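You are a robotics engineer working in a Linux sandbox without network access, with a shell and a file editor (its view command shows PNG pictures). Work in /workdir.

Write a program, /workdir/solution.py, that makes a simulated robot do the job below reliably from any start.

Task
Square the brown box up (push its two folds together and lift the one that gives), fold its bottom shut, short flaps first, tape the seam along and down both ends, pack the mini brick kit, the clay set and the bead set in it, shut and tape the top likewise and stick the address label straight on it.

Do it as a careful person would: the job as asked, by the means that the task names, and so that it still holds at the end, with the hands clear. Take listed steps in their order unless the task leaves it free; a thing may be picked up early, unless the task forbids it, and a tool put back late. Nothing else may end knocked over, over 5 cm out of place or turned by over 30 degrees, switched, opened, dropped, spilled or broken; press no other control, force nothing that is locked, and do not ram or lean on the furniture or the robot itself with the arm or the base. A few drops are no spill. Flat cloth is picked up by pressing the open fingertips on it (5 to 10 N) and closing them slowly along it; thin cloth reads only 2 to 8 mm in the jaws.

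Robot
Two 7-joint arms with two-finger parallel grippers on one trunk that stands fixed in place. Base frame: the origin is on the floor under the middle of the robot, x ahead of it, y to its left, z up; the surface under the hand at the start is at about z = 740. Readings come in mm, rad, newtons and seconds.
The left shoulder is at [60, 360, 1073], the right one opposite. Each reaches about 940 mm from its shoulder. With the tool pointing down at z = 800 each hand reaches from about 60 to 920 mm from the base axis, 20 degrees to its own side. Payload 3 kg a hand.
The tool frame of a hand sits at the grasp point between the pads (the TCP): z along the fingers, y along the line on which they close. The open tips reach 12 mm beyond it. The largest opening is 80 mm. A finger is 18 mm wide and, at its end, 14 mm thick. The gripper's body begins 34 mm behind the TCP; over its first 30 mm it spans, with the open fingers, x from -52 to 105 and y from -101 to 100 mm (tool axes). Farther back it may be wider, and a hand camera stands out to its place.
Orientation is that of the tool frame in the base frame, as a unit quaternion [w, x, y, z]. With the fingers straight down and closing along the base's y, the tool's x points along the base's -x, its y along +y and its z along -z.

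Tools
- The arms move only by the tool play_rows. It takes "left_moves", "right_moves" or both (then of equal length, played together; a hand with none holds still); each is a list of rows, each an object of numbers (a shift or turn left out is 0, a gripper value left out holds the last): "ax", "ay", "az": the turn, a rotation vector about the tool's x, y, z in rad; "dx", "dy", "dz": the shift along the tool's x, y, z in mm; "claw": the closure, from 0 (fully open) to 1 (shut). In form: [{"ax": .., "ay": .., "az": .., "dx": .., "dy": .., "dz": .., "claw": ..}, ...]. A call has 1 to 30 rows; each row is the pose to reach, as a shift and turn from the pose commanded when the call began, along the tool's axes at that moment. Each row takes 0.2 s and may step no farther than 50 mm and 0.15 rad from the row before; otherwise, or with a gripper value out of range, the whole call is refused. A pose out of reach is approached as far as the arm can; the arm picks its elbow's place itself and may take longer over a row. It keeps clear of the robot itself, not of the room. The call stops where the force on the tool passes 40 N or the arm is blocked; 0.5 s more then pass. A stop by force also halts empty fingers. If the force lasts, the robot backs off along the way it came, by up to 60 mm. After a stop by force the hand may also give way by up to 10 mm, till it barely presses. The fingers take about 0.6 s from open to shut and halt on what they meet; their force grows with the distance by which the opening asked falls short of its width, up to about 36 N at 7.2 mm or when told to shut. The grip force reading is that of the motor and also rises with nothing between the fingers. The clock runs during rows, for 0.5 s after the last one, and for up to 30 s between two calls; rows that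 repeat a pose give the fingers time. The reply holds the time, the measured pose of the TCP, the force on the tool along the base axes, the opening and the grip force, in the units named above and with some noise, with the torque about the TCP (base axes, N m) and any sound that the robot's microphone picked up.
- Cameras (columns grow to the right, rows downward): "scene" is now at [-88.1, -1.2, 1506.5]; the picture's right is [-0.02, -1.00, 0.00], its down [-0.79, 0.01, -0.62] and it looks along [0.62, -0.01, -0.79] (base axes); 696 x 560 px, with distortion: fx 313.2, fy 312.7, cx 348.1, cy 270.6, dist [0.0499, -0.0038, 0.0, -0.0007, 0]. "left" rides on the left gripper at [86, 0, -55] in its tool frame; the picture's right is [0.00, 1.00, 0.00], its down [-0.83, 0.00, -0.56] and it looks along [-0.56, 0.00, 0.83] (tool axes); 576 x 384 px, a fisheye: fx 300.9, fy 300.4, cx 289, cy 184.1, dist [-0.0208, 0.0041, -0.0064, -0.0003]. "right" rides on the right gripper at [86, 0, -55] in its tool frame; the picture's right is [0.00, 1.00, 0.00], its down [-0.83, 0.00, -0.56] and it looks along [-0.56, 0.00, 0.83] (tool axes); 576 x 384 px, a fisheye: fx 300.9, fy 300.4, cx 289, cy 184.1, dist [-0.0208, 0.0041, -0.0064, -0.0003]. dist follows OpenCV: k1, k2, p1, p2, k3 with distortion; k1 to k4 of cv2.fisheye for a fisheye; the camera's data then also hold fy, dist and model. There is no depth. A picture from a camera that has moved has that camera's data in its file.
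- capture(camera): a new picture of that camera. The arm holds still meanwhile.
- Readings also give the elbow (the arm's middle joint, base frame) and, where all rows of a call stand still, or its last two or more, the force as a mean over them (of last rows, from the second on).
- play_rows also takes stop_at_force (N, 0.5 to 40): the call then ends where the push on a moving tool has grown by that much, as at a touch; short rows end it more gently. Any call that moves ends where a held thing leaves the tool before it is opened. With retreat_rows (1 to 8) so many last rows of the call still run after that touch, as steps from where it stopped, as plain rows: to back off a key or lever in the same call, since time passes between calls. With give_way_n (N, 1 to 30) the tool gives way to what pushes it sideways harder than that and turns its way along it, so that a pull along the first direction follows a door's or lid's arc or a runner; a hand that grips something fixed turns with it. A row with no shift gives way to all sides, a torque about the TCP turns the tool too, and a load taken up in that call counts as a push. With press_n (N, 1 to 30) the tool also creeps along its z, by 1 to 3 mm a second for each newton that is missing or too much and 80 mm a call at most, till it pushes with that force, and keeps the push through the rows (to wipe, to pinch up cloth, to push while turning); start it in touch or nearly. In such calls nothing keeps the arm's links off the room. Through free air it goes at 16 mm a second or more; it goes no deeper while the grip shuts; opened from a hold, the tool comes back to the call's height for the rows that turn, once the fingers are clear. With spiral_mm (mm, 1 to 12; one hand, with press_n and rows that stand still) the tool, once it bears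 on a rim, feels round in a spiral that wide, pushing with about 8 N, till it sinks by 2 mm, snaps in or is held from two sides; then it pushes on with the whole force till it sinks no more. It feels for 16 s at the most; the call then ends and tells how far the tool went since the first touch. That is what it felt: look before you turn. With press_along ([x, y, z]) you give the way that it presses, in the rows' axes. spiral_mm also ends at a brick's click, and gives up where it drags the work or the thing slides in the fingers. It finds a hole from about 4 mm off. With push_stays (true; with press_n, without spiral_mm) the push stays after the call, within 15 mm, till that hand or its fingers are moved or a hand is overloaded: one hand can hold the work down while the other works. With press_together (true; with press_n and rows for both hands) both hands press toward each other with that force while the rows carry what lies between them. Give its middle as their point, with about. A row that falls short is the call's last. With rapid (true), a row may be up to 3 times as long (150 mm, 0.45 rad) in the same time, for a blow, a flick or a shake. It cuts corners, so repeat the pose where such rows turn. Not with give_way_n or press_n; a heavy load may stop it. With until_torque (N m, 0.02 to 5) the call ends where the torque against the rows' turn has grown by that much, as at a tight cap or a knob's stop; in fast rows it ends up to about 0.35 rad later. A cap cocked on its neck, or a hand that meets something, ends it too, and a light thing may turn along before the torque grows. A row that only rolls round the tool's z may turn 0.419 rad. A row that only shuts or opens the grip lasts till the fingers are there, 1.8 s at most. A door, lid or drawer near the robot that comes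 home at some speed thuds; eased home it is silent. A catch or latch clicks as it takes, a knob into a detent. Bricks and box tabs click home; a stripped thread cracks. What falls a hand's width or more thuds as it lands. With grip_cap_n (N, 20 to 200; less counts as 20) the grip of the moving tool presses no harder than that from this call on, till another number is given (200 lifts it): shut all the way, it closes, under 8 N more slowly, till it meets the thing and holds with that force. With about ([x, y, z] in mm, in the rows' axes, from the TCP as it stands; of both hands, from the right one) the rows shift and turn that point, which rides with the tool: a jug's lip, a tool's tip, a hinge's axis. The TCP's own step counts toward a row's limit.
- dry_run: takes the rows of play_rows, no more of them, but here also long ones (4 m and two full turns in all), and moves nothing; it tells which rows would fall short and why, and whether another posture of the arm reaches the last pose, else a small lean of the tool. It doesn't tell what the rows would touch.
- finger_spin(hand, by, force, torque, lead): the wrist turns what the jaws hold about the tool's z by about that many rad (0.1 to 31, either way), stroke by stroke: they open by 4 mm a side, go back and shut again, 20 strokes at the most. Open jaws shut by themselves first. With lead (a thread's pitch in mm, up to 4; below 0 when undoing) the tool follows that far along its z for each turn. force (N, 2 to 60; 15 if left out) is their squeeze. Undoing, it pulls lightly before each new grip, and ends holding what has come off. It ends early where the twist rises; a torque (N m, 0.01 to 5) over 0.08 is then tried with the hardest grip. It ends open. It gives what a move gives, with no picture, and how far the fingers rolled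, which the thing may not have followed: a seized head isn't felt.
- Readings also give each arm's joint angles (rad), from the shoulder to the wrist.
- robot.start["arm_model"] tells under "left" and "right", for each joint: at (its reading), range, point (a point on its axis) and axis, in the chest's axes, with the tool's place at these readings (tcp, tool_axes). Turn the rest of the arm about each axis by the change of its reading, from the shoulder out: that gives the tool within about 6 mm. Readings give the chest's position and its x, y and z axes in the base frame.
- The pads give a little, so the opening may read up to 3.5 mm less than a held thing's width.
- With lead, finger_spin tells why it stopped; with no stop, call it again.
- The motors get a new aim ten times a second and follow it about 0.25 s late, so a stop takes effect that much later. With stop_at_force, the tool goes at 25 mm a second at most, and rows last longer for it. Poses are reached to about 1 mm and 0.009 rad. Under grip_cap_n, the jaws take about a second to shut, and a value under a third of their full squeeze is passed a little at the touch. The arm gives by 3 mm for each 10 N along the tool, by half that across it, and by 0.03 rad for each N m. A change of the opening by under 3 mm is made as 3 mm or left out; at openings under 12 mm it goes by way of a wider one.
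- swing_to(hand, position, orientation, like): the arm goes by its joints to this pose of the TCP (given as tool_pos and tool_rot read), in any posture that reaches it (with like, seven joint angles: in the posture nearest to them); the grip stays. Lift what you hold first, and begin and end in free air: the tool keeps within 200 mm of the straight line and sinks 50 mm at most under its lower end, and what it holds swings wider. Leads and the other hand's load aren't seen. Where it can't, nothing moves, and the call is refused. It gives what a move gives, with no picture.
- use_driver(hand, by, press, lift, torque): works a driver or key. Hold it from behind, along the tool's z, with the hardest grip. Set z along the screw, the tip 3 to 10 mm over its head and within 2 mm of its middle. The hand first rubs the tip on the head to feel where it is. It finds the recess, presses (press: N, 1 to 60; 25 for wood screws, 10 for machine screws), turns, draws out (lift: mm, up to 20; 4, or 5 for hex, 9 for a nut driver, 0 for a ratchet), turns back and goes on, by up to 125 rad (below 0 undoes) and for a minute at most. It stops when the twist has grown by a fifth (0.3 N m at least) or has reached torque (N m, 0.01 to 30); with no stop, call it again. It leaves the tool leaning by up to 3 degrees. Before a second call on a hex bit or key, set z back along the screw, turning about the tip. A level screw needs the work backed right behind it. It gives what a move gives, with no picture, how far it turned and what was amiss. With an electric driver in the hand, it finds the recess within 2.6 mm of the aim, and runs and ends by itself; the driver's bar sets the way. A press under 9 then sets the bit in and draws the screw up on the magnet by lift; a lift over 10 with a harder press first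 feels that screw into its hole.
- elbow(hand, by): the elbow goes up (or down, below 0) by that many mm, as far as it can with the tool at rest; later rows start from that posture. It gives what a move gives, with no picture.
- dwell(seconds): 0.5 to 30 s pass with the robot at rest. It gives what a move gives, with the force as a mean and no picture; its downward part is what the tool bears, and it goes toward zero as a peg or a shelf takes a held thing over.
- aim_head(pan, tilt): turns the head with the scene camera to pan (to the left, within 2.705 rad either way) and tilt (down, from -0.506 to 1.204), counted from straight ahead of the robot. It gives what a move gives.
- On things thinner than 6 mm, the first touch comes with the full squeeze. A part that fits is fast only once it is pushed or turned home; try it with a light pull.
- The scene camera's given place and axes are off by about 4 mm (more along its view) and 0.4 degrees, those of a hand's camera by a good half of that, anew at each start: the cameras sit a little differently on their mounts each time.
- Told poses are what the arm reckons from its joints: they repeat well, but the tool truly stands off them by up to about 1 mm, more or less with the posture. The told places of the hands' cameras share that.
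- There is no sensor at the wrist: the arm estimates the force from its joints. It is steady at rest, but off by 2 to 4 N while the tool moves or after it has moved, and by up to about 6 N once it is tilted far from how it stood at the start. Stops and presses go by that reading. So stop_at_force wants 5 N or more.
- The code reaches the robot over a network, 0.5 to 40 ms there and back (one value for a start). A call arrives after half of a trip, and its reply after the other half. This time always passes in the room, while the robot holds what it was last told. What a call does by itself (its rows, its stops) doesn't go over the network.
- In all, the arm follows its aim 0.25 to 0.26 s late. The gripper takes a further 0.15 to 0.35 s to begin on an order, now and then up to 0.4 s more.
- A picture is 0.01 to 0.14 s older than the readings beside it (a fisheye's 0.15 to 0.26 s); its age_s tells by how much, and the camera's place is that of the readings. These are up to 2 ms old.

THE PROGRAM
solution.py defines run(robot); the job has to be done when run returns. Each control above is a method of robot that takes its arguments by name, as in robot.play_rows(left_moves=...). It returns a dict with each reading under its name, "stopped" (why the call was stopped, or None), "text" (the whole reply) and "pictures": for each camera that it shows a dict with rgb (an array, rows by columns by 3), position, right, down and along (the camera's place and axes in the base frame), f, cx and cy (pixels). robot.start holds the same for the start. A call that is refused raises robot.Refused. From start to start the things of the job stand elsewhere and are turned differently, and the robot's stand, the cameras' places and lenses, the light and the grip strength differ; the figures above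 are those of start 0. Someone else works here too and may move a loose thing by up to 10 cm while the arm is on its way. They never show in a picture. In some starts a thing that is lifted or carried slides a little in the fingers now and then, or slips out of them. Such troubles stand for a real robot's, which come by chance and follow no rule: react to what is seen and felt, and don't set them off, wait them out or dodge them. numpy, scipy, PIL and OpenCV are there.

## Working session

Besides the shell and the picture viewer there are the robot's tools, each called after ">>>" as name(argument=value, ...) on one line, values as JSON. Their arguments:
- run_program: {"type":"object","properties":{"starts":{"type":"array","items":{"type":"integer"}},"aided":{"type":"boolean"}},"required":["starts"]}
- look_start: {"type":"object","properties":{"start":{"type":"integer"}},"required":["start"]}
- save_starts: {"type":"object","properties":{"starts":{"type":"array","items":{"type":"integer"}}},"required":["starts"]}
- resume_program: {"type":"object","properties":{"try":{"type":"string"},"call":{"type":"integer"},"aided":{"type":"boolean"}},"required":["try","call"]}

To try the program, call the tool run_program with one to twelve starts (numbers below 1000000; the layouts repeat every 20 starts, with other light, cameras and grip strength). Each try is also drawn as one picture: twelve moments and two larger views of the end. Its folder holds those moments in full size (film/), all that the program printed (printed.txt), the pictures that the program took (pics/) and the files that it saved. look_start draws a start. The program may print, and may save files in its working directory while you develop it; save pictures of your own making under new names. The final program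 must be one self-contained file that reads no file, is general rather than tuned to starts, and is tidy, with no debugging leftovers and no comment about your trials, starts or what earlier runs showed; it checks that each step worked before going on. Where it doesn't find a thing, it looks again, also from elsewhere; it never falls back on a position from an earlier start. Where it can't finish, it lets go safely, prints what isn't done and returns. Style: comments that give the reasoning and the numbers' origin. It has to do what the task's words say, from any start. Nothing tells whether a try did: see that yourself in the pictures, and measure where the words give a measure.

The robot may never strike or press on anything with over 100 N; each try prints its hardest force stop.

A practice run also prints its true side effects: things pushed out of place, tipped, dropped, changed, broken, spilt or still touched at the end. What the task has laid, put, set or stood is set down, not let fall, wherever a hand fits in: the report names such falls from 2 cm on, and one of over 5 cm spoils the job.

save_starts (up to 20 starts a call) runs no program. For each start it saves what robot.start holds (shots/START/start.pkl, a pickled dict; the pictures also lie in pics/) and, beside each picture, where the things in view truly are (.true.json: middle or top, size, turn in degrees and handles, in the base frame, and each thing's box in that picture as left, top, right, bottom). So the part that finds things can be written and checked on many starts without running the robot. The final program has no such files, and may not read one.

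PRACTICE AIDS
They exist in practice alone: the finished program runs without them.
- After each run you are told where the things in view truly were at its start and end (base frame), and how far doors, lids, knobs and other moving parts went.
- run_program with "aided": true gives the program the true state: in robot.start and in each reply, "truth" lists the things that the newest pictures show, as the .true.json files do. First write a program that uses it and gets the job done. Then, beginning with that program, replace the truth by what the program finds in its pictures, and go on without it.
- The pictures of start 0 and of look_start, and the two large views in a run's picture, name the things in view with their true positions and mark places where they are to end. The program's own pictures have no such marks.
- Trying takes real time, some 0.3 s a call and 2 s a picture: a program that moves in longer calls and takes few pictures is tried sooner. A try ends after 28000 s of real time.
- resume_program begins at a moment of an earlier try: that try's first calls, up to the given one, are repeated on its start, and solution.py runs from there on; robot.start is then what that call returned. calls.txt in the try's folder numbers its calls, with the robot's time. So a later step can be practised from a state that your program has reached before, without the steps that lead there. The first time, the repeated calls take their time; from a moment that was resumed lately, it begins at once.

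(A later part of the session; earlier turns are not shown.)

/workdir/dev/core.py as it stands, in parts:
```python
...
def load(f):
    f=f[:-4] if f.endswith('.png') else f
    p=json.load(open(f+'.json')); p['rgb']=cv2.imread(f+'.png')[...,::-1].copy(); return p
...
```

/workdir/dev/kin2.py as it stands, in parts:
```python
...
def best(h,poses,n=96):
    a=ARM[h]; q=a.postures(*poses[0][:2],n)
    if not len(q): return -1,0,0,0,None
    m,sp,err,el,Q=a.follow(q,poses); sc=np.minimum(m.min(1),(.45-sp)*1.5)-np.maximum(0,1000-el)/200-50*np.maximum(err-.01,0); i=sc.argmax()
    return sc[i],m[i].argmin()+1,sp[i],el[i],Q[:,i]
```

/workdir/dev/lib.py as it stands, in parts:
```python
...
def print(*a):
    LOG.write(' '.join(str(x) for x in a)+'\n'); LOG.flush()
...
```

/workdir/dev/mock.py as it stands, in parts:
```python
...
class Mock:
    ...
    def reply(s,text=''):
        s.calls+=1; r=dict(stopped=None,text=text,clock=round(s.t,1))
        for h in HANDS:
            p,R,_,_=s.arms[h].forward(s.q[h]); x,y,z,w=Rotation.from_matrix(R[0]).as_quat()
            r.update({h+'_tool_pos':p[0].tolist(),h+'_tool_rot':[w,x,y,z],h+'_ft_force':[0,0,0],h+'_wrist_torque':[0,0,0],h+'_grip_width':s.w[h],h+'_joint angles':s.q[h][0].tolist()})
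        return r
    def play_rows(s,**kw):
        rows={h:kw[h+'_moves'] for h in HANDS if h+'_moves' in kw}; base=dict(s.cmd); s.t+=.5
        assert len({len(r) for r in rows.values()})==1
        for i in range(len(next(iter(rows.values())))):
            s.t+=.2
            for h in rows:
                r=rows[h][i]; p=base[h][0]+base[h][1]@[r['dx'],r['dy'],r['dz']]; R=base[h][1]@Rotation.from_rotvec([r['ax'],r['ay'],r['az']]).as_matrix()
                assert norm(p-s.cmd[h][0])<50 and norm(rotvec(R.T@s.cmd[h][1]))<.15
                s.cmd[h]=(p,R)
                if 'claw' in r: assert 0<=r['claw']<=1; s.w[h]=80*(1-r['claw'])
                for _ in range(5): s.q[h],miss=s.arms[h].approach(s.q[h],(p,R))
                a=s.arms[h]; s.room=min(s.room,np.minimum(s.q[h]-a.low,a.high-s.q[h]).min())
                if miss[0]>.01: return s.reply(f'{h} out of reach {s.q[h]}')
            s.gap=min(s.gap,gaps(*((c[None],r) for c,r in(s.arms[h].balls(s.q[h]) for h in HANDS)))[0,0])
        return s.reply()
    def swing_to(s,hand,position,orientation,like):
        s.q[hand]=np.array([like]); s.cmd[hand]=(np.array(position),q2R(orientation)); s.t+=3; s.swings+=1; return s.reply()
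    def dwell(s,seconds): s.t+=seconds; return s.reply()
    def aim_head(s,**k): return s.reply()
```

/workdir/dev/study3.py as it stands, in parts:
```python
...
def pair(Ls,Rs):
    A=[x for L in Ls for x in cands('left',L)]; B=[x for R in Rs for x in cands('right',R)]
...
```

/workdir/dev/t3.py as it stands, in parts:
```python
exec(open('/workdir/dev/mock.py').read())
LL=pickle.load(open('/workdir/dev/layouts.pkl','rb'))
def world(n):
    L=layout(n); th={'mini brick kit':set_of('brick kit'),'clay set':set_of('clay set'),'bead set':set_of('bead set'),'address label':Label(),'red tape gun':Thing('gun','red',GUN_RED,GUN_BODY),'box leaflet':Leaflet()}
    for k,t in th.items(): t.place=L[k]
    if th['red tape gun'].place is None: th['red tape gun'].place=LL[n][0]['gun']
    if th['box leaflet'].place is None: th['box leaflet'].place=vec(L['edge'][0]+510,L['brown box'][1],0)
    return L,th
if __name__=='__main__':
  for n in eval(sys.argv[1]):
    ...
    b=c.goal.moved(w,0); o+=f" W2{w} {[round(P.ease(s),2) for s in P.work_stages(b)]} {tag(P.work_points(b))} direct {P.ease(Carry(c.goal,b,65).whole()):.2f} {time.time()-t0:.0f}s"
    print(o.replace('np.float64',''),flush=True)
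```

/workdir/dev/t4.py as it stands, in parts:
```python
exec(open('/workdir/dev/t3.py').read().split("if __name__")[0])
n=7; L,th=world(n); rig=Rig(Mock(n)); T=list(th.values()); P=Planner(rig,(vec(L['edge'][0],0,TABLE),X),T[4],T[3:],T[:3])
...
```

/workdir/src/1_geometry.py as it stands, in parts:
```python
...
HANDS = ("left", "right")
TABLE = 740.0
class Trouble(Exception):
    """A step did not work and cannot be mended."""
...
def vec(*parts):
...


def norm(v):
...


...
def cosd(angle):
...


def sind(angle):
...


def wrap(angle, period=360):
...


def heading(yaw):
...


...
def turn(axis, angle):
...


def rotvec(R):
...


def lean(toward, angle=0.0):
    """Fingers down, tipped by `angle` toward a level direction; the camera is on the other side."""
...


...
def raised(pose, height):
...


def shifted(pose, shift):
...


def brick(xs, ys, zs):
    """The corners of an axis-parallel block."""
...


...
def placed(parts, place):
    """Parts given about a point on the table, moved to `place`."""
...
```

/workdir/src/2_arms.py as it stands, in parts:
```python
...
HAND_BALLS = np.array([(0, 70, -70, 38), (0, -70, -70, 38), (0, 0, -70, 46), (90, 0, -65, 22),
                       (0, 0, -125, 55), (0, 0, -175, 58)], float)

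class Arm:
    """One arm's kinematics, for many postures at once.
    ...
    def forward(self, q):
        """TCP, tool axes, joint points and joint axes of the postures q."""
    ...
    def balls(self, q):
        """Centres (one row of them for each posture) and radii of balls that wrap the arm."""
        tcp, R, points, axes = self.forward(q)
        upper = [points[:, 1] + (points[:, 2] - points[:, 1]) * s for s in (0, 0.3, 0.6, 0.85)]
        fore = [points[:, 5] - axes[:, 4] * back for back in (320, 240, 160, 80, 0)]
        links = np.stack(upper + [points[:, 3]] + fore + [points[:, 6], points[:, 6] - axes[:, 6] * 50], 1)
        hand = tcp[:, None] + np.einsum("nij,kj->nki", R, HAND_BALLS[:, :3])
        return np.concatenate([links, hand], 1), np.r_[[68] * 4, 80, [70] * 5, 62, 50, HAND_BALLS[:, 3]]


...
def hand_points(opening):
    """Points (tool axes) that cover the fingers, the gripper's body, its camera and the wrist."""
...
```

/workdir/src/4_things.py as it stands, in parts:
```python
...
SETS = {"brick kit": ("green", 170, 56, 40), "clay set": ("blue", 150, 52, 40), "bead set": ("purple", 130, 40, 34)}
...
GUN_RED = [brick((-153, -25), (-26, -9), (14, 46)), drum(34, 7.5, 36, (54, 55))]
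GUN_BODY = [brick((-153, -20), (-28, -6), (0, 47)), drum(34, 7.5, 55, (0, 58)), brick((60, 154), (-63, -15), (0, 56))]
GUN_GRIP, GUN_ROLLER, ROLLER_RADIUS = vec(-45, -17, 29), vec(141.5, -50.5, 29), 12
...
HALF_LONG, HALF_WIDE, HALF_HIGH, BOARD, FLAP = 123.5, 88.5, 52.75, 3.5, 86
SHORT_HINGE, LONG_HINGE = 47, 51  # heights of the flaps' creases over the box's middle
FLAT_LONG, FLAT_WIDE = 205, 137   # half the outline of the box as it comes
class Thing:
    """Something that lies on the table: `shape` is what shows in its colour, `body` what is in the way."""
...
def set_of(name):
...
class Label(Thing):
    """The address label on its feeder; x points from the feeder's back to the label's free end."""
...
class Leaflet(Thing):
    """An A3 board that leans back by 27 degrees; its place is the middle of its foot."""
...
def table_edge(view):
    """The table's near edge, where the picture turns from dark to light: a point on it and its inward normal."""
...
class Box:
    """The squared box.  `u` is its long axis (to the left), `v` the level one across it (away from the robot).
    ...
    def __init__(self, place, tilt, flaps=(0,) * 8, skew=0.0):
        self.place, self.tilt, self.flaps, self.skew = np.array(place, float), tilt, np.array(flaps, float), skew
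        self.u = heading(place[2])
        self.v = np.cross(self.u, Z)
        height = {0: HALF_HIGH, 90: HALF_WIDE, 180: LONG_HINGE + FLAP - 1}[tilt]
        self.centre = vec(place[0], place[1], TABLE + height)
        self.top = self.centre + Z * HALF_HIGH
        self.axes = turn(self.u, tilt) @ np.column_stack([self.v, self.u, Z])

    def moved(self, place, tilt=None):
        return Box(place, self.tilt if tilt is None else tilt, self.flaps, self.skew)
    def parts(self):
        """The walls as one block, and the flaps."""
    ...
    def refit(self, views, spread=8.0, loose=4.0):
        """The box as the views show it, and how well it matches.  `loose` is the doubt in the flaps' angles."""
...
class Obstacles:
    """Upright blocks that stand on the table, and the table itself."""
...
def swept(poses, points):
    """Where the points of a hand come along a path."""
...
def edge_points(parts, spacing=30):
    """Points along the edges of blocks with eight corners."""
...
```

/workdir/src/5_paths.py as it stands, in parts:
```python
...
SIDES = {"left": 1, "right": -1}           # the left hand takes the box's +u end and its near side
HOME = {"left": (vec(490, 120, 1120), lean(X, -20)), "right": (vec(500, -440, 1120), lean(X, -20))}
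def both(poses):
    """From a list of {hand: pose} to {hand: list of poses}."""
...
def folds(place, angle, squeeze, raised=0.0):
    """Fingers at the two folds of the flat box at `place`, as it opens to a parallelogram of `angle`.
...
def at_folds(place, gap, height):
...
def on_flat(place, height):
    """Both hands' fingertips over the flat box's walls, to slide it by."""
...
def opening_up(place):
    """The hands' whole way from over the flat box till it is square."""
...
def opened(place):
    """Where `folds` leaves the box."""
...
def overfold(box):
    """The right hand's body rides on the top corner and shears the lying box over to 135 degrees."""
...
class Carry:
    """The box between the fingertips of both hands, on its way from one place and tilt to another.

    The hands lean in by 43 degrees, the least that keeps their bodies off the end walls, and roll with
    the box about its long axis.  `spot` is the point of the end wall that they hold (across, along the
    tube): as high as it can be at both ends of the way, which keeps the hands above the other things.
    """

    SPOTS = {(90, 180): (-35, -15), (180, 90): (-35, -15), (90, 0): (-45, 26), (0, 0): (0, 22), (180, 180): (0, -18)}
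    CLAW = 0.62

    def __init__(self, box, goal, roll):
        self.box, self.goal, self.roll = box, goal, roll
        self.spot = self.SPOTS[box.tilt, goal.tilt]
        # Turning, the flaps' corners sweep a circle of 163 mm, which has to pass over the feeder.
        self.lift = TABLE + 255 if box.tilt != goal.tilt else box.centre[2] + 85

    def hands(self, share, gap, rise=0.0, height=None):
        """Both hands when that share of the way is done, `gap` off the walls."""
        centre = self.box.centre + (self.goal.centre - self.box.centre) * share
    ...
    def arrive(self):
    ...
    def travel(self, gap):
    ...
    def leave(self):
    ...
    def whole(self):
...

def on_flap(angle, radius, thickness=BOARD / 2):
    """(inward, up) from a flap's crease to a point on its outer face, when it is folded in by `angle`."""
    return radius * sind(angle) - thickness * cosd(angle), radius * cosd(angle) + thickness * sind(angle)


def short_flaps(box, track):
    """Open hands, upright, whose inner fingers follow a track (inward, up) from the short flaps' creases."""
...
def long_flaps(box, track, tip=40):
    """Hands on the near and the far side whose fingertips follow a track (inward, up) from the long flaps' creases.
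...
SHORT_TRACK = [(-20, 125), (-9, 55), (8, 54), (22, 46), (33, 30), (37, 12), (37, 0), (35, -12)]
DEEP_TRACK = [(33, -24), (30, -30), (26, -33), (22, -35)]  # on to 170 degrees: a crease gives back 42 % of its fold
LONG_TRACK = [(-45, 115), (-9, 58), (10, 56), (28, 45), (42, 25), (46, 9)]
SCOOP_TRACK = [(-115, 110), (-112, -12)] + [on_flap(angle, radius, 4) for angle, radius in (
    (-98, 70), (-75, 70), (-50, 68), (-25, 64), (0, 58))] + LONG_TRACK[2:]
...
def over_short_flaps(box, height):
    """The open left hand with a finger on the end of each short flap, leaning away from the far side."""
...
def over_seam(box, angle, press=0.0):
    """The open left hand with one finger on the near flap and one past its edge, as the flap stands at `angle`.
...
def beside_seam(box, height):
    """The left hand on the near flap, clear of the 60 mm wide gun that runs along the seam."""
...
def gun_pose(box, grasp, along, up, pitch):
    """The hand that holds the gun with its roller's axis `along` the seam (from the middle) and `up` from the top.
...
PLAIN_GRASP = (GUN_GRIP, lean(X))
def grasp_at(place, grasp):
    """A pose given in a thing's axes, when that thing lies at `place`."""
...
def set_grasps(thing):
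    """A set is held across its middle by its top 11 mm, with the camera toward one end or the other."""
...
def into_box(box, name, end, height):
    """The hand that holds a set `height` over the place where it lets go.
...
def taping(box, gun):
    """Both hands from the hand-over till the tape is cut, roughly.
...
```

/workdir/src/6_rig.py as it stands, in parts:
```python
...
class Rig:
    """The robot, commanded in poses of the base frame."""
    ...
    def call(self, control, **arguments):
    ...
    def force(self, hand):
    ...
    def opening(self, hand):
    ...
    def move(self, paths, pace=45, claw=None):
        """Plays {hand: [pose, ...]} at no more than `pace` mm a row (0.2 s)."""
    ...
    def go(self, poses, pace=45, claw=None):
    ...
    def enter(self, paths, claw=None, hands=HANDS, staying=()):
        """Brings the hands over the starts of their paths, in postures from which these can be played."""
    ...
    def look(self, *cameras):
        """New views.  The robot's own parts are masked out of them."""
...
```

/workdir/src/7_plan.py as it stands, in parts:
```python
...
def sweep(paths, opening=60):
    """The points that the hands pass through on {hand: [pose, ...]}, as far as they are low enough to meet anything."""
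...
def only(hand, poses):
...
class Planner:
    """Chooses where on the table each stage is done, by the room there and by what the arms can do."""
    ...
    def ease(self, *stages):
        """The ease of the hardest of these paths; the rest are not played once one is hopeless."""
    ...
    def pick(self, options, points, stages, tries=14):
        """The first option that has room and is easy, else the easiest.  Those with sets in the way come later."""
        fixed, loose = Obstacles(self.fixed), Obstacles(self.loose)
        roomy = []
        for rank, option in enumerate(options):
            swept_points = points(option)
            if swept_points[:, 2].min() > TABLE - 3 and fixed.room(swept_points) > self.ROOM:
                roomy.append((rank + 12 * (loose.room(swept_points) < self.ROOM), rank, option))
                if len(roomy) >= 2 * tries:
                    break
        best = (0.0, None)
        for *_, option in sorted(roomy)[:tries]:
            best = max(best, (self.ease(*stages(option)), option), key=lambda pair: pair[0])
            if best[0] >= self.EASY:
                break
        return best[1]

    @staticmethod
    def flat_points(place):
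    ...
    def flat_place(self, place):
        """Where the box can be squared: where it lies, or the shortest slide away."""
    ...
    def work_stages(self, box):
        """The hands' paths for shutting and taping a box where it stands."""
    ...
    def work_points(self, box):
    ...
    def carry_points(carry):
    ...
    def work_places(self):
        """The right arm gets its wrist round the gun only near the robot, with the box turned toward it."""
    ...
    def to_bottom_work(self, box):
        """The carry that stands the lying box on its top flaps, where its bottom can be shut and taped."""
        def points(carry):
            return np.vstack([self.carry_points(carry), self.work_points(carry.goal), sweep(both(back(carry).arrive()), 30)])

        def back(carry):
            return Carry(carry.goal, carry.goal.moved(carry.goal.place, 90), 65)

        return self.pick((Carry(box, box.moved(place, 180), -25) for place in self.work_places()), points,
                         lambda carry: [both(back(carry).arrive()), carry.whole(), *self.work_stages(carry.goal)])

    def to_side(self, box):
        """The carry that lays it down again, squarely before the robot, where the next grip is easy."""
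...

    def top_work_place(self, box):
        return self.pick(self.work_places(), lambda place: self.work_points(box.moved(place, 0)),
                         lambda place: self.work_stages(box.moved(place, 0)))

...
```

```bash
cd /workdir; cat > src/8_job.py <<'E'
# ---------------------------------------------------------------------------------- the job
class Job:
    """The steps of the task.  Each looks again before it touches, and checks what it has done."""

    def __init__(self, robot):
        self.rig = Rig(robot)
        self.flat = Thing("brown box", "brown", [brick((-FLAT_LONG, FLAT_LONG), (-FLAT_WIDE, FLAT_WIDE), (0, 9))])
        self.sets = [set_of(name) for name in SETS]  # those that are not packed yet
        self.gun = Thing("tape gun", "red", GUN_RED, GUN_BODY)
        self.label, self.leaflet = Label(), Leaflet()
        self.box = self.edge = None

    @property
    def fixed(self):
        return [thing for thing in (self.gun, self.label, self.leaflet) if thing.place is not None]

    @property
    def plan(self):
        return Planner(self.rig, self.edge, self.gun, self.fixed, self.sets)

    # ------------------------------------------------------------------------------ looking
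    def home(self, *hands, shift=(0, 0, 0)):
        self.rig.enter({hand: [shifted(HOME[hand], shift)] for hand in hands or HANDS}, claw=0)

    def search(self, things):
        """Looks for the things from above, and from other places till they are all found."""
        for shift in ((0, 0, 0), (-90, 70, 40), (90, -70, 40), (60, 130, 0), (-60, -130, 0)):
            self.home(shift=shift)
            views = self.rig.look("scene", *HANDS)
            self.edge = self.edge or table_edge(views[0])
            things = [thing for thing in things if not thing.find(views)]
            if not set(things) - {self.leaflet}:
                return
        raise Trouble(f"the {things[0].name} was not found")

    def survey(self):
        self.rig.call("aim_head", pan=-0.25, tilt=0.95)
        self.search([self.flat, *self.sets, self.gun, self.label, self.leaflet])

    def still_there(self, thing, *cameras):
        """Looks from close by.  Tells whether the thing is near enough to where it was for the hands to go on."""
        before = thing.place
        if not thing.find(self.rig.look(*cameras)):
            self.search([thing])
            return False
        return norm((thing.place - before)[:2]) < 15 and abs(wrap(thing.place[2] - before[2])) < 8

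    def see_box(self, *cameras, loose=5.0):
        """Fits the box to new pictures.  Tells how far it is from where it was taken to be."""
        views, before = self.rig.look(*cameras), self.box
        box, match = before.refit(views, loose=loose)
        for dx, dy in sorted(itertools.product(range(-100, 101, 50), repeat=2), key=norm)[1:]:
            if match > 0.55:
                break
            box, match = max((box, match), before.moved(before.place + (dx, dy, 0)).refit(views, 30, loose),
                             key=lambda pair: pair[1])
        if match < 0.35:
            raise Trouble("the box does not stand as it should")
        self.box = box
        return norm((box.place - before.place) * (1, 1, 2))

    # ------------------------------------------------------------------------------ the sets
    def take(self, thing, onward):
        """Picks a set up with the hand that can also follow onward(grasp).  Gives the hand and its grasp."""
        width = SETS[thing.name][2]
        for _ in range(5):
            others = Obstacles([other for other in self.sets + self.fixed if other is not thing])
            options = []
            for hand, grasp in itertools.product(HANDS, set_grasps(thing)):
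                pose = grasp_at(thing.place, grasp)
                path = {hand: [pose, raised(pose, 1010), *onward(grasp)]}
                room = others.room(swept([pose], hand_points(width + 14)))
                options.append((min(self.plan.ease(path), 0.3) + min(room - 4, 0) / 10, hand, grasp, path))
            _, hand, grasp, path = max(options, key=lambda option: option[0])
            self.home(*set(HANDS) - {hand})
            self.rig.enter(path, claw=0)
            self.rig.go({hand: shifted(grasp_at(thing.place, grasp), Z * 75)})
            if not self.still_there(thing, hand):
                continue
            pose = grasp_at(thing.place, grasp)
            try:
                self.rig.go({hand: shifted(pose, Z * 25)}, claw=1 - (width + 14) / 80)
                self.rig.go({hand: pose}, 10)
            except Stopped:
                self.rig.go({hand: shifted(pose, Z * 75)})
                continue
            self.rig.grip(hand, 1)
            self.rig.go({hand: shifted(pose, Z * 20)}, 10)
            if abs(self.rig.opening(hand) - width) < 6:
                return hand, grasp
            self.rig.go({hand: pose}, 10)
            self.rig.grip(hand, 0)
        raise Trouble(f"the {thing.name} could not be picked up")

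    def let_go(self, hand, room):
        """Opens the fingers by `room` mm."""
        self.rig.grip(hand, max(0, 1 - (self.rig.opening(hand) + room) / 80))

    def make_room(self, points):
        """Sets aside the sets that lie among the points."""
        for thing in self.sets:
            if Obstacles([thing]).room(points) < Planner.ROOM:
                place = self.plan.aside(thing, np.vstack([points, self.box_points()]))
                hand, grasp = self.take(thing, lambda grasp: [grasp_at(place, grasp)])
                start, pose = self.rig.aim[hand], grasp_at(place, grasp)
                self.rig.move({hand: [raised(start, 875), raised(pose, 875), shifted(pose, Z * 12)]}, 25)
                self.rig.go({hand: shifted(pose, Z * 0.5)}, 5)
                self.let_go(hand, 14)
                self.rig.go({hand: shifted(pose, Z * 75)})
                thing.place = place

    def box_points(self):
        return edge_points(self.box.parts() if self.box else placed(self.flat.shape, self.flat.place), 20)

    def pack(self):
        self.splay()
        while self.sets:
            self.pack_set(self.sets[0])
            self.sets.pop(0)

    def splay(self):
        rig = self.rig
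        self.approach(lambda: both(splay(self.box)), 0.5)
        poses = splay(self.box)
        rig.move(both(poses[:3]), 25)
        rig.move(both(poses[3:]), 7)
        self.box.flaps[6:] = -87

    def pack_set(self, thing):
        rig = self.rig
        ends = {}

        def onward(grasp):
            way = {end: [into_box(self.box, thing.name, end, height) for height in (190, 0)] for end in (1, -1)}
            ends[id(grasp)] = min(way, key=lambda end: norm(rotvec(way[end][0][1].T @ grasp_at(thing.place, grasp)[1])))
            return way[ends[id(grasp)]]

        self.see_box("scene", *HANDS)
        hand, grasp = self.take(thing, onward)
        width = rig.opening(hand)

        def over(height):
            return {hand: into_box(self.box, thing.name, ends[id(grasp)], height)}

        rig.move({hand: [raised(rig.aim[hand], 1010), raised(over(0)[hand], 1010)]}, 35)
        rig.go(over(75), 25)
        rig.go(over(12), 15)
        rig.feel(over, lambda: rig.force(hand)[2], 5, np.arange(9, -7, -2.0))
        if rig.opening(hand) < width - 6:
            raise Trouble(f"the {thing.name} slipped out of the fingers")
        self.let_go(hand, 9)
        rig.go(over(110), 25)

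    # ------------------------------------------------------------------------------ squaring
    def slide(self, goal):
        """Slides the flat box under the fingertips of both hands."""
        rig, place = self.rig, self.flat.place
        rig.enter(both([on_flat(place, 100), on_flat(place, 0), on_flat(goal, 0)]), claw=0.2)
        rig.go(on_flat(place, 100))
        if not self.still_there(self.flat, "scene", *HANDS):
            return
        place = self.flat.place
        rig.go(on_flat(place, 12), 30)
        height = rig.feel(lambda height: on_flat(place, height), lambda: min(rig.force(hand)[2] for hand in HANDS),
                          7, np.arange(6, -9, -1.5))
        if height is not None:
            rig.move(both([on_flat(place + (goal - place) * share, height) for share in (0.25, 0.5, 0.75, 1)]), 8)
            self.flat.place = goal
        rig.go(on_flat(self.flat.place, 100), 25)
        self.still_there(self.flat, "scene", *HANDS)

    def reach_folds(self):
        """Brings the hands over the two folds, after making room for them."""
        for _ in range(6):
            place = self.plan.flat_place(self.flat.place)
            self.make_room(Planner.flat_points(place))
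            if norm(place - self.flat.place) > 1:
                self.slide(place)
                continue
            self.rig.enter(opening_up(place), claw=0.4)
            self.rig.go(at_folds(place, 8, 100))
            if self.still_there(self.flat, "scene", *HANDS):
                return
        raise Trouble("there is no room to square the box")

    def squeeze(self, u):
        """The force with which the hands press toward each other."""
        return (self.rig.force("left") - self.rig.force("right")) @ u / 2

    def open_up(self):
        """Pushes the folds together and lifts the right one, till the box stands open."""
        rig, place = self.rig, self.flat.place
        u = heading(place[2])
        rig.move(both([at_folds(place, 8, 20), at_folds(place, 8, 0)]), 20)
        free = self.squeeze(u)
        gap = rig.feel(lambda gap: at_folds(place, gap, 0), lambda: self.squeeze(u), 9, np.arange(4, -9, -0.8))
        if gap is None:
            raise Trouble("the hands did not meet the box's folds")
        overlap = -2 * gap
        touch = overlap - 0.35 * (self.squeeze(u) - free)  # the two hands give 0.35 mm a newton
        rig.move(both([folds(place, 0, overlap, height) for height in (0, 15, 30, 45, 65)]), 8)
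        # Flat, the walls lie dead on each other.  Off the table they part at 20 to 30 N, and the force drops.
        most = 0
        for extra in np.arange(2, 17, 2.0):
            rig.go(folds(place, 0, overlap + extra, 65))
            most = max(most, self.squeeze(u) - free)
            if self.squeeze(u) - free < 0.6 * most:
                break
        rig.move(both([folds(place, angle, touch + 1.5) for angle in range(28, 89, 5)]), 10)
        self.box = opened(place)

    def set_creases(self):
        """Shears the box well past square, so that its creases spring back to square and no farther."""
        rig, box = self.rig, self.box
        way = overfold(box)
        rig.go({"right": shifted(way[0], Z * 12)}, 8)
        rise = rig.feel(lambda rise: {"right": shifted(way[0], Z * rise)}, lambda: rig.force("right")[2], 8,
                        np.arange(8, -9, -2.0)) or 0
        away = shifted(rig.aim["left"], box.u * 20 + Z * 30)
        rig.move({"left": [away, (away[0] + box.u * 90 + Z * 240, away[1])]}, 35)
        way = [shifted(pose, Z * rise) for pose in way]
        rig.move({"right": way}, 7)
        rig.call("dwell", seconds=6)
        rig.move({"right": way[::-1]}, 9)
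        rig.move({"right": [shifted(way[0], Z * 10 - box.u * 12), shifted(way[0], Z * 130 - box.u * 30)]}, 25)

    def square(self):
        self.reach_folds()
        self.open_up()
        self.set_creases()
        self.see_box("scene", *HANDS)

    # ------------------------------------------------------------------------------ turning the box
    def approach(self, paths, claw):
        """Brings the hands to the start of paths(), and again if the box is then seen to have been moved."""
        for _ in range(4):
            planned = paths()
            self.make_room(sweep(planned))
            self.rig.enter(planned, claw)
            self.rig.go({hand: path[0] for hand, path in planned.items()})
            if self.see_box("scene", *HANDS) < 20:
                return
        raise Trouble("the box keeps moving")

    def carry(self, planned):
        """Takes the box by its end walls and sets it down as planned."""
        rig = self.rig

        def way():
            return Carry(self.box, planned.goal, planned.roll)

        self.make_room(Planner.carry_points(planned))
        self.approach(lambda: way().whole(), Carry.CLAW)
        carry = way()
        rig.move(both(carry.arrive()), 25)
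        gap = rig.feel(lambda gap: carry.hands(0, gap), lambda: self.squeeze(carry.box.u), 8, np.arange(4, -12, -1.5))
        if gap is None:
            raise Trouble("the hands did not meet the box's ends")
        rig.go(carry.hands(0, gap, height=carry.lift), 20)
        rig.move(both(carry.travel(gap)), 25)
        rise = rig.feel(lambda rise: carry.hands(1, gap, rise), lambda: sum(rig.force(hand)[2] for hand in HANDS), 6,
                        np.arange(6, -9, -2.0))
        rise = (rise or 0) + 1
        rig.move(both([carry.hands(1, 3, rise), carry.hands(1, 12, rise)]), 4)
        rig.move(both(carry.leave()[1:]), 30)
        self.box = self.box.moved(carry.goal.place, carry.goal.tilt)
        self.see_box("scene", *HANDS)

    def turn_bottom_up(self):
        self.carry(self.plan.to_bottom_work(self.box))

    def lay_down(self):
        self.carry(self.plan.to_side(self.box))

    def stand_up(self):
        self.carry(self.plan.to_upright(self.box))

    def bring_near(self):
        self.carry(self.plan.to_top_work(self.box))

    # ------------------------------------------------------------------------------ the flaps
    def fold_short_flaps(self):
        """Folds both short flaps in as far as there is room under them, so that they stay down."""
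        rig, empty = self.rig, self.box.tilt == 180
        track = SHORT_TRACK + (DEEP_TRACK if empty else [(34, -16)])
        self.approach(lambda: both(short_flaps(self.box, track)), 0)
        poses = short_flaps(self.box, track)
        rig.move(both(poses[:2]), 25)
        rig.move(both(poses[2:]), 6)
        rig.call("dwell", seconds=1.5)
        rig.move(both(poses[:6:-1] + short_flaps(self.box, [(35, 0), (35, 60)])), 12)
        self.box.flaps[self.box.upper][:2] = 95 if empty else 67

    def hold_down(self, hand, pose, force):
        """Lowers a hand from a few mm over pose(0) till it presses with that force."""
        rig = self.rig
        for depth in np.arange(-3, 10, 1.2):
            rig.go({hand: pose(depth)})
            if rig.force(hand)[2] - self.unloaded[hand] > force:
                return

    def unload(self, *hands):
        """Notes what the hands' force readings are in free air."""
        self.unloaded = {**getattr(self, "unloaded", {}), **{hand: self.rig.force(hand)[2] for hand in hands}}

    def fold_bottom_long_flaps(self):
        """Folds both long flaps at once, since one hand alone would push the light box away."""
        rig = self.rig
        self.approach(lambda: both(long_flaps(self.box, LONG_TRACK)), 0.7)
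        poses = long_flaps(self.box, LONG_TRACK)
        rig.move(both(poses[:2]), 25)
        self.unload(*HANDS)
        rig.move(both(poses[2:]), 6)
        self.hold_down("right", lambda depth: long_flaps(self.box, [(46, 2 - depth)])[0]["right"], 13)
        rig.move(only("left", poses[-2:1:-1] + poses[:1]), 12)

    def fold_top_long_flaps(self):
        """The left hand holds the short flaps down while the right one brings the far flap over them."""
        rig, box = self.rig, self.box
        scoop = long_flaps(box, SCOOP_TRACK, 25)
        rig.enter({"left": [over_short_flaps(box, height) for height in (60, 2)] + [over_short_flaps(box, 2)] * (len(scoop) - 1),
                   "right": [scoop[0]["right"]] + [pose["right"] for pose in scoop]}, 0, hands=["left"])
        rig.go({"left": over_short_flaps(box, 55)})
        rig.go({"left": over_short_flaps(box, 0)}, 7)
        for hand in ("right", "left"):
            rig.enter(only(hand, scoop), 0.7)
            rig.move(only(hand, scoop[:2]), 30)
            self.unload(hand)
            rig.move(only(hand, scoop[2:]), 8)
            if hand == "right":
                self.hold_down("right", lambda depth: long_flaps(box, [(46, 2 - depth)], 25)[0]["right"], 16)
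                rig.go({"right": long_flaps(box, [(46, 0)])[0]["right"]}) if False else None
                rig.go({"left": over_short_flaps(box, 110)}, 20)
        rig.move(only("left", scoop[-2:-5:-1] + long_flaps(box, LONG_TRACK[:1], 25)), 12)

    def hand_over(self):
        """The left hand takes over both long flaps from the right one."""
        rig, box = self.rig, self.box
        rig.enter(taping(box, self.gun.place), 0, hands=["left"])
        rig.go({"left": shifted(over_seam(box, 30), Z * 30)})
        self.unload("left")
        rig.move({"left": [over_seam(box, angle) for angle in range(30, 86, 5)]}, 7)
        self.hold_down("left", lambda depth: over_seam(box, 90, depth), 14)
        rig.go({"right": shifted(rig.aim["right"], Z * 45 + box.v * 25)}, 12)
        self.hold_down("left", lambda depth: over_seam(box, 90, depth + 3), 18)
        box.flaps[box.upper] = 90

    # ------------------------------------------------------------------------------ taping
    def fetch_gun(self):
        rig = self.rig
        for _ in range(5):
            paths = taping(self.box, self.gun.place)
            paths["left"][0] = paths["left"][1]
            rig.enter(paths, 0.2, hands=["right"], staying=["left"])
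            rig.go({"right": shifted(grasp_at(self.gun.place, PLAIN_GRASP), Z * 110)})
            before = self.gun.place
            if not self.gun.find(rig.look("right")):
                rig.go({"right": raised(rig.aim["right"], rig.TRAVEL)})
                self.gun.find(rig.look("right", "scene"))
                continue
            if norm(self.gun.place - before) > 15:
                continue
            pose = grasp_at(self.gun.place, PLAIN_GRASP)
            rig.go({"right": shifted(pose, Z * 40)})
            rig.go({"right": pose}, 15)
            rig.grip("right", 1)
            if abs(rig.opening("right") - 22) < 4:
                return
            rig.grip("right", 0.2)
        raise Trouble("the tape gun could not be picked up")

    def roll(self, stations, rest, sunk):
        """Runs the roller through stations (along, up, facing, pitch) on the box's faces, pressing with 8 N.

        `facing` is the way the face looks: 0 toward +u, 90 up, 180 toward -u.  The hand is aimed past the
        face by what it gives under that force.  `sunk` is how far the face has been felt to lie below
        its nominal place; the new value is returned.
        """
        rig, box = self.rig, self.box
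        for along, up, facing, pitch in stations:
            normal = box.u * cosd(facing) + Z * sind(facing)
            roller = box.top - box.u * along + Z * up
            pose = shifted(gun_pose(box, PLAIN_GRASP, along, up, pitch), normal * (ROLLER_RADIUS - sunk))
            swing = np.cross(box.v, roller + normal * ROLLER_RADIUS - pose[0])
            give = 0.25 * normal + 3e-5 * swing * (swing @ normal)  # mm a newton: straight, and by 0.03 rad a N m
            rig.go({"right": shifted(pose, -8 * give)}, 9)
            sunk += np.clip((8 - (rig.force("right") - rest) @ normal) * (give @ normal) * 0.6, -2, 1.5)
        return sunk

    def start_tape(self):
        """Lays the tape up the first end and far enough along the seam to hold the flaps."""
        rig = self.rig
        rig.move({"right": taping(self.box, self.gun.place)["right"][3:5]}, 40)
        self.see_box("scene", loose=1.0)
        box = self.box
        rig.move({"right": [gun_pose(box, PLAIN_GRASP, along, -55, 92) for along in (-165, -147)]}, 25)
        self.rest = rig.force("right")
        along = rig.feel(lambda along: {"right": gun_pose(box, PLAIN_GRASP, along, -55, 92)},
                         lambda: rig.force("right") @ box.u, 5, np.arange(-141, -114, 2.5))
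        if along is None:
            raise Trouble("the tape gun did not meet the box")
        # The roller's measured place on the wall tells where the box is, better than the cameras do.
        tcp, R = rig.pose("right")
        roller = tcp + R @ PLAIN_GRASP[1].T @ (GUN_ROLLER - GUN_GRIP)
        error = (roller - box.top) @ box.u - HALF_LONG - ROLLER_RADIUS
        self.box = box.moved(box.place + (*box.u[:2] * error, 0))
        self.roll([(-HALF_LONG, up, 0, 92) for up in (-55, -55, -40, -25, -12, 0)], self.rest, 1)
        self.sunk = self.roll([(-HALF_LONG, 0, facing, 92 - facing / 15) for facing in (22, 45, 68, 90)]
                              + [(along, 0, 90, 80) for along in (-112, -100, -88, -75, -62)], self.rest, 0)

    def make_way(self):
        """The tape holds the flaps now, so the left hand moves off the seam and only keeps the box in place."""
        rig, box = self.rig, self.box
        rig.move({"left": [over_seam(box, 90, -12), beside_seam(box, 18), beside_seam(box, 8)]}, 12)
        self.unload("left")
        self.hold_down("left", lambda depth: beside_seam(box, -depth), 16)

    def finish_tape(self):
        stations = np.linspace(-45, HALF_LONG, 11)
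        sunk = self.roll([(along, 0, 90, np.interp(along, (-62, HALF_LONG), (80, 42))) for along in stations],
                         self.rest, self.sunk)
        self.sunk = self.roll([(HALF_LONG, 0, facing, 42 - (facing - 90) / 9) for facing in (112, 135, 158, 180)]
                              + [(HALF_LONG, up, 180, 30) for up in (-12, -25, -40, -52, -62)], self.rest, min(sunk, 1))

    def cut_tape(self):
        rig, box = self.rig, self.box
        rig.sounds = ""
        for pitch in range(35, 66, 5):
            self.sunk = self.roll([(HALF_LONG, -62, 180, pitch)], self.rest, self.sunk)
            if "snap" in rig.sounds:
                break
        rig.move({"right": [gun_pose(box, PLAIN_GRASP, 165, -62, pitch), gun_pose(box, PLAIN_GRASP, 180, 80, 55)]}, 15)

    def return_gun(self):
        rig = self.rig
        pose = grasp_at(self.gun.place, PLAIN_GRASP)
        rig.go({"left": beside_seam(self.box, 60)}, 15)
        rig.move({"right": [raised(pose, rig.aim["right"][0][2]), shifted(pose, Z * 15)]}, 40)
        rig.feel(lambda height: {"right": shifted(pose, Z * height)}, lambda: rig.force("right")[2], 5,
                 np.arange(6, -5, -2.0))
        rig.grip("right", 0.2)
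        rig.go({"right": shifted(pose, Z * 110)}, 30)

    def steps(self):
        tape = [self.hand_over, self.fetch_gun, self.start_tape, self.make_way, self.finish_tape, self.cut_tape, self.return_gun]
        return [self.survey, self.reach_folds, self.open_up, self.set_creases, lambda: self.see_box("scene", *HANDS),
                self.turn_bottom_up, self.fold_short_flaps, self.fold_bottom_long_flaps, *tape,
                self.lay_down, self.stand_up, self.bring_near, self.splay,
                *[lambda: (self.pack_set(self.sets[0]), self.sets.pop(0))] * 3,
                self.fold_short_flaps, self.fold_top_long_flaps, *tape]


E
python3 - <<'E'
s=open('/workdir/src/7_plan.py').read()
a=s.index('    def top_work_place')
s=s[:a]+'''    def to_upright(self, box):
        places = [box.place] + self.places(box.place, range(440, 581, 20), range(-290, -49, 30), (80, 90, 100))
        return self.pick((Carry(box, box.moved(place, 0), roll) for place in places for roll in (65, 75)),
                         self.carry_points, lambda carry: [carry.whole()])

    def to_top_work(self, box):
        return self.pick((Carry(box, box.moved(place), 40) for place in self.work_places()),
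                         lambda carry: np.vstack([self.carry_points(carry), self.work_points(carry.goal)]),
                         lambda carry: [carry.whole(), *self.work_stages(carry.goal)])

    def aside(self, thing, points):
        """The nearest place for a set that is clear of the points, with room for the fingers beside it."""
        others = Obstacles([other for other in self.fixed + self.loose if other is not thing])
        leftmost = max(other.place[1] for other in self.fixed + self.loose) + 40  # the table is known to reach so far
        spare = Thing(thing.name, thing.colour, thing.shape)
        for shift in sorted(itertools.product(range(-240, 241, 20), range(-240, 241, 20), (0, -30, 30, -60, 60, 90)), key=norm):
            spare.place = thing.place + shift
            block = edge_points(placed(thing.shape, spare.place), 15)
            if min(map(self.inside, block)) > 0 and spare.place[1] < leftmost and others.room(block) > 12 \\
                    and Obstacles([spare]).room(points) > 18 \\
                    and any(others.room(swept([grasp_at(spare.place, grasp)], hand_points(76))) > 5 for grasp in set_grasps(thing)):
                return spare.place
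        raise Trouble(f"there is no room to set the {thing.name} aside")


'''
s=s.replace('''        return best[1]
''','''        if best[1] is None:
            raise Trouble("there is no place on the table where the arms can do the next step")
        return best[1]
''').replace("rank + 12 * (loose","rank + 40 * (loose")
s=s.replace("Carry(box, box.moved(place, 180), -25) for place in self.work_places()), points,","Carry(box, box.moved(place, 180), roll) for place in self.work_places() for roll in (-25, -10)), points,")
open('/workdir/src/7_plan.py','w').write(s)
s=open('/workdir/src/4_things.py').read()
s=s.replace('''        self.axes = turn(self.u, tilt) @ np.column_stack([self.v, self.u, Z])
''','''        self.axes = turn(self.u, tilt) @ np.column_stack([self.v, self.u, Z])
        self.upper = slice(0, 4) if tilt == 180 else slice(4, 8)  # the flaps that point up
''')
open('/workdir/src/4_things.py','w').write(s)
E
cat > dev/t5.py <<'E'
exec(open('/workdir/dev/t3.py').read().split("if __name__")[0])
import traceback
def mockrun(n):
    L,th=world(n); M=Mock(n); J=Job(M); rig=J.rig
    real={'brown box':L['brown box'],'brick kit':th['mini brick kit'].place,'clay set':th['clay set'].place,'bead set':th['bead set'].place,'tape gun':th['red tape gun'].place,'address label':th['address label'].place,'leaflet':th['box leaflet'].place}
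    def find(s,views):
        if s.place is None: s.place=np.array(real[s.name],float)
        return True
    Thing.find=find; rig.look=lambda *c:[None]*len(c); J.edge=(vec(L['edge'][0],0,TABLE),X); J.see_box=lambda *a,**k:0
    def feel(poses,push,goal,depths):
        d=depths[len(depths)//3]; rig.go(poses(d)); M.t+=.7*len(depths)//3; return d
    rig.feel=feel; J.hold_down=lambda h,p,f:rig.go({h:p(0)})
    g0=rig.grip
    def grip(h,c):
        g0(h,c)
        if c==1: f=sys._getframe(1); M.w[h]=f.f_locals.get('width',22); rig.reply=M.reply()
    rig.grip=grip
    o=f'{n:2d}'; t0=time.time(); s0=J.slide; a0=J.take
    def slide(g): nonlocal o; o+=f' slide{(g-J.flat.place).round()}'; s0(g)
    def take(t,w):
        nonlocal o; r=a0(t,w); room=Obstacles([x for x in J.sets+J.fixed if x is not t]).room(swept([grasp_at(t.place,r[1])],hand_points(SETS[t.name][2]+14))); o+=f" {t.name[:2]}{r[0][0].upper()}"+(f'(room {room:.0f})' if room<5 else ''); return r
    J.slide=slide; J.take=take
    for k,st in enumerate(J.steps()):
        M.gap=999; M.room=9; sw=M.swings
        try: st()
        except Trouble as e: o+=f' FAIL {k} {st.__name__}: {e} line {traceback.extract_tb(e.__traceback__)[-2].lineno}'; break
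        if M.gap<35: o+=f' gap{k}={M.gap:.0f}'
        if M.room<.06: o+=f' lim{k}={M.room:.2f}'
        if st.__name__ in('turn_bottom_up','bring_near','lay_down'): o+=f' {J.box.place.astype(int)}'
    print(o,f'| sim {M.t:.0f}s swings {M.swings} cpu {time.time()-t0:.0f}',flush=True)
if __name__=='__main__':
    for n in eval(sys.argv[1]): mockrun(n)
E
export OMP_NUM_THREADS=1; (timeout 560 python3 dev/t5.py "[7,2]" > /tmp/a 2>&1 & timeout 560 python3 dev/t5.py "[0,9]" >/tmp/b 2>&1; wait); cat /tmp/a /tmp/b
```

```text
 7 gap3=17 [ 430 -190   68] gap7=15 FAIL 8 hand_over: the arms find no posture for the next step line 339 | sim 111s swings 5 cpu 5
 2 clL slide[-30.  30.   0.] [ 415 -160   68] gap7=-105 gap8=15 lim8=0.04 gap10=34 lim10=0.03 lim11=0.05 [ 480 -140   90] FAIL 17 bring_near: there is no place on the table where the arms can do the next step line 124 | sim 287s swings 9 cpu 29
 0 gap3=17 [ 430 -190   68] gap7=15 FAIL 8 hand_over: the arms find no posture for the next step line 339 | sim 111s swings 5 cpu 5
 9 slide[0. 0. 8.] [ 415 -160   68] gap7=27 lim8=0.04 lim10=0.00 [ 480 -170   90] FAIL 17 bring_near: there is no place on the table where the arms can do the next step line 124 | sim 268s swings 10 cpu 31
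```

```bash
cd /workdir; python3 - <<'E'
s=open('dev/mock.py').read()
a=s.index("            s.gap=min("); b=s.index("        return s.reply()\n    def swing_to")
s=s[:a]+'''            (cl,rl),(cr,rr)=(s.arms[h].balls(s.q[h]) for h in HANDS); d=cdist(cl[0],cr[0])-rl[:,None]-rr
            if d.min()<s.gap:
                s.gap=d.min(); f=sys._getframe(); st=[]
                while f: 
                    if f.f_code.co_filename.endswith(('8_job.py',)): st.append(f'{f.f_code.co_name}:{f.f_lineno}')
                    f=f.f_back
                s.where=f"{st} row {i} balls {[int(x) for x in np.unravel_index(d.argmin(),d.shape)]} L{s.cmd['left'][0].round()} {s.q['left'][0]} R{s.cmd['right'][0].round()} {s.q['right'][0]}"
'''+s[b:]
open('dev/mock.py','w').write(s)
s=open('dev/t5.py').read()
s=s.replace("if M.gap<35: o+=f' gap{k}={M.gap:.0f}'","if M.gap<30: o+=f' gap{k}={M.gap:.0f}'+(f' {M.where}\\n' if os.environ.get('V') else '')")
open('dev/t5.py','w').write(s)
E
export OMP_NUM_THREADS=1 V=1; (timeout 560 python3 dev/t5.py "[7]" > /tmp/a 2>&1 & timeout 560 python3 dev/t5.py "[2]" >/tmp/b 2>&1; wait); cat /tmp/a /tmp/b
cat > dev/t6.py <<'E'
exec(open('/workdir/dev/t3.py').read().split("if __name__")[0])
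L,th=world(7); rig=Rig(Mock(7)); T=list(th.values()); P=Planner(rig,(vec(L['edge'][0],0,TABLE),X),T[4],T[3:],T[:3])
b=Box((480,-170,90),0)
for roll in(0,15,30,45,60):
    c=Carry(b,b.moved((430,-190,68)),roll); pts=P.carry_points(c); print(roll,[round(P.ease({h:p}),2) for h,p in c.whole().items()],round(P.ease(c.whole()),2),pts[:,2].min()-TABLE,[round(Obstacles([t]).room(pts)) for t in T])
E
python3 dev/t6.py | sed 's/np.float64//g'
```

```text
 7 gap3=17 ['set_creases:224'] row 0 balls [5, 17] L[ 470.  -42. 1027.] [-0.5  0.1  1.2  2.3  0.5  0.6 -1.2] R[ 470. -322.  868.] [ 0.5  0.1 -0.2  2.5 -0.8  0.9 -0.6]
 [ 430 -190   68] gap7=15 ['fold_bottom_long_flaps:315'] row 8 balls [5, 14] L[ 353.  -94. 1003.] [-0.4 -0.9  1.6  2.4  1.2  0.4 -0. ] R[ 504. -155.  932.] [ 1.2  0.6 -1.   2.   0.8  1.6 -2.9]
 FAIL 8 hand_over: the arms find no posture for the next step line 339 | sim 111s swings 5 cpu 5
 2 clL slide[-30.  30.   0.] [ 415 -160   68] gap7=-105 ['approach:239', 'fold_bottom_long_flaps:309'] row 22 balls [5, 10] L[ 468.  -29. 1130.] [-0.2  0.   1.   1.9 -0.   1.2  0.4] R[ 573. -159. 1130.] [-0.6  0.7  1.2  1.5 -0.   1.8 -2.2]
 gap8=15 ['hand_over:339'] row 0 balls [5, 4] L[ 359. -195. 1130.] [-0.4  0.5  1.7  2.  -1.3  0.9  1.8] R[ 489. -125.  932.] [-0.7  0.7  1.2  2.  -0.1  1.3 -2.2]
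 lim8=0.04 lim10=0.03 lim11=0.05 [ 480 -140   90] FAIL 17 bring_near: there is no place on the table where the arms can do the next step line 124 | sim 287s swings 9 cpu 32
0 [0.5, (0.07)] 0.07 1.75 [107, 33, 61, -11, 72, 195]
15 [0.5, (0.2)] 0.2 1.75 [125, 35, 40, -8, 72, 182]
30 [0.5, (0.28)] 0.28 1.75 [119, 35, 30, -9, 72, 165]
45 [0.5, (0.45)] 0.45 1.75 [115, 34, 27, -11, 73, 147]
60 [0.5, 0.5] 0.5 -6.394372213621068 [115, 32, 2, -17, 41, 105]
```

```bash
cd /workdir; python3 - <<'E'
exec(open('/workdir/dev/mock.py').read())
S=pickle.load(open('/workdir/shots/0/start.pkl','rb'))
for h in HANDS:
    a=Arm(S,h); q=np.array([S[h+'_joint angles']]); print(h,S[h+'_elbow']); print(a.balls(q)[0][0].round()[:12]); print(a.forward(q)[2][0].round()); print(a.forward(q)[3][0].round(1))
    break
E
```

```text
left [195.0, 303.9, 1365.1]
[[  60.  360. 1073.]
 [  78.  354. 1166.]
 [  97.  347. 1258.]
 [ 112.  342. 1336.]
 [ 195.  304. 1365.]
 [ 744.   40. 1003.]
 [ 687.   68. 1051.]
 [ 630.   96. 1100.]
 [ 572.  123. 1149.]
 [ 515.  151. 1197.]
 [ 595.  113. 1090.]
 [ 595.  112. 1040.]]
[[  60.  360. 1073.]
 [  60.  360. 1073.]
 [ 122.  338. 1382.]
 [ 195.  304. 1365.]
 [ 515.  151. 1197.]
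 [ 515.  151. 1197.]
 [ 595.  113. 1090.]]
[[ 0.   0.  -1. ]
 [ 0.3  0.9  0. ]
 [-0.2  0.1 -1. ]
 [ 0.4  0.9 -0. ]
 [-0.7  0.3  0.6]
 [ 0.4  0.9 -0. ]
 [-0.   0.   1. ]]
```

```bash
cd /workdir; python3 - <<'E'
s=open('src/2_arms.py').read()
s=s.replace("fore = [points[:, 5] - axes[:, 4] * back for back in (320, 240, 160, 80, 0)]","fore = [points[:, 5] + axes[:, 4] * back for back in (320, 240, 160, 80, 0)]")
s=s.replace("links = np.stack(upper + [points[:, 3]] + fore + [points[:, 6], points[:, 6] - axes[:, 6] * 50], 1)","links = np.stack(upper + [points[:, 3]] + fore, 1)")
s=s.replace("np.r_[[68] * 4, 80, [70] * 5, 62, 50, HAND_BALLS[:, 3]]","np.r_[[68] * 4, 80, [68] * 5, HAND_BALLS[:, 3]]")
s=s.replace("(0, 0, -125, 55), (0, 0, -175, 58)], float)","(0, 0, -125, 55), (0, 0, -175, 58), (0, 0, -235, 55)], float)")
open('src/2_arms.py','w').write(s)
s=open('src/7_plan.py').read()
a=s.index('    def to_top_work'); b=s.index('    def aside')
s=s[:a]+'''    def top_work(self, box):
        """Where the upright box can be packed, shut and taped."""
        return self.pick((box.moved(place) for place in self.work_places()), self.work_points, self.work_stages)

'''+s[b:]
open('src/7_plan.py','w').write(s)
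s=open('src/5_paths.py').read()
s=s.replace('''def on_flap(''','''def pinch_flap(box, hand, end, height=0.0):
    """A hand astride the upper edge of its own long flap of the upright box, the camera toward one end."""
    return (box.centre - SIDES[hand] * box.v * (HALF_WIDE - BOARD / 2) + Z * (LONG_HINGE + FLAP - 10 + height),
            lean(end * box.u))


def on_flap(''')
s=s.replace(", (90, 0): (-45, 26), (0, 0): (0, 22), (180, 180): (0, -18)}",", (90, 0): (-45, 26)}")
s=s.replace("        self.lift = TABLE + 255 if box.tilt != goal.tilt else box.centre[2] + 85\n","")
s=s.replace("        # Turning, the flaps' corners sweep a circle of 163 mm, which has to pass over the feeder.\n","")
s=s.replace("    CLAW = 0.62\n","    CLAW = 0.62\n    LIFT = TABLE + 255  # turning, the flaps' corners sweep a circle of 163 mm, which has to pass over the feeder\n").replace("self.lift","self.LIFT")
open('src/5_paths.py','w').write(s)
s=open('src/8_job.py').read()
s=s.replace("carry.lift","carry.LIFT")
s=s.replace('''        self.carry(self.plan.to_top_work(self.box))
''','''        """Draws the upright box to its work place by one flap."""
        rig, goal = self.rig, self.plan.top_work(self.box)

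        def way(hand, end):
            boxes = [self.box.moved(self.box.place + (goal.place - self.box.place) * share) for share in np.linspace(0, 1, 5)]
            return {hand: [pinch_flap(self.box, hand, end, 70)] + [pinch_flap(box, hand, end) for box in boxes]}

        hand, end = max(itertools.product(HANDS, (1, -1)), key=lambda grip: self.plan.ease(way(*grip)))
        self.make_room(self.plan.work_points(goal))
        self.home(*set(HANDS) - {hand})
        self.approach(lambda: way(hand, end), 0.3)
        path = way(hand, end)[hand]
        rig.move({hand: path[:2]}, 20)
        rig.grip(hand, 1)
        rig.move({hand: path[2:]}, 10)
        rig.grip(hand, 0.5)
        rig.go({hand: shifted(path[-1], Z * 70)}, 25)
        self.box = self.box.moved(goal.place)
''')
open('src/8_job.py','w').write(s)
E
export OMP_NUM_THREADS=1 V=1; (timeout 560 python3 dev/t5.py "[7,9]" > /tmp/a 2>&1 & timeout 560 python3 dev/t5.py "[2,0]" >/tmp/b 2>&1; wait); cat /tmp/a /tmp/b
```

```text
 7 [ 415 -190   68] FAIL 8 hand_over: the arms find no posture for the next step line 356 | sim 111s swings 5 cpu 6
 9 slide[0. 0. 8.] [ 415 -160   68] [ 480 -170   90] [ 430 -190   68] FAIL 19 <lambda>: the arms find no posture for the next step line 76 | sim 309s swings 10 cpu 24
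 2 clL slide[-30.  30.   0.] [ 415 -220   68] [ 480 -140   90] [ 430 -190   68] FAIL 19 <lambda>: the arms find no posture for the next step line 76 | sim 324s swings 9 cpu 23
 0 [ 415 -190   68] FAIL 8 hand_over: the arms find no posture for the next step line 356 | sim 111s swings 5 cpu 7
```

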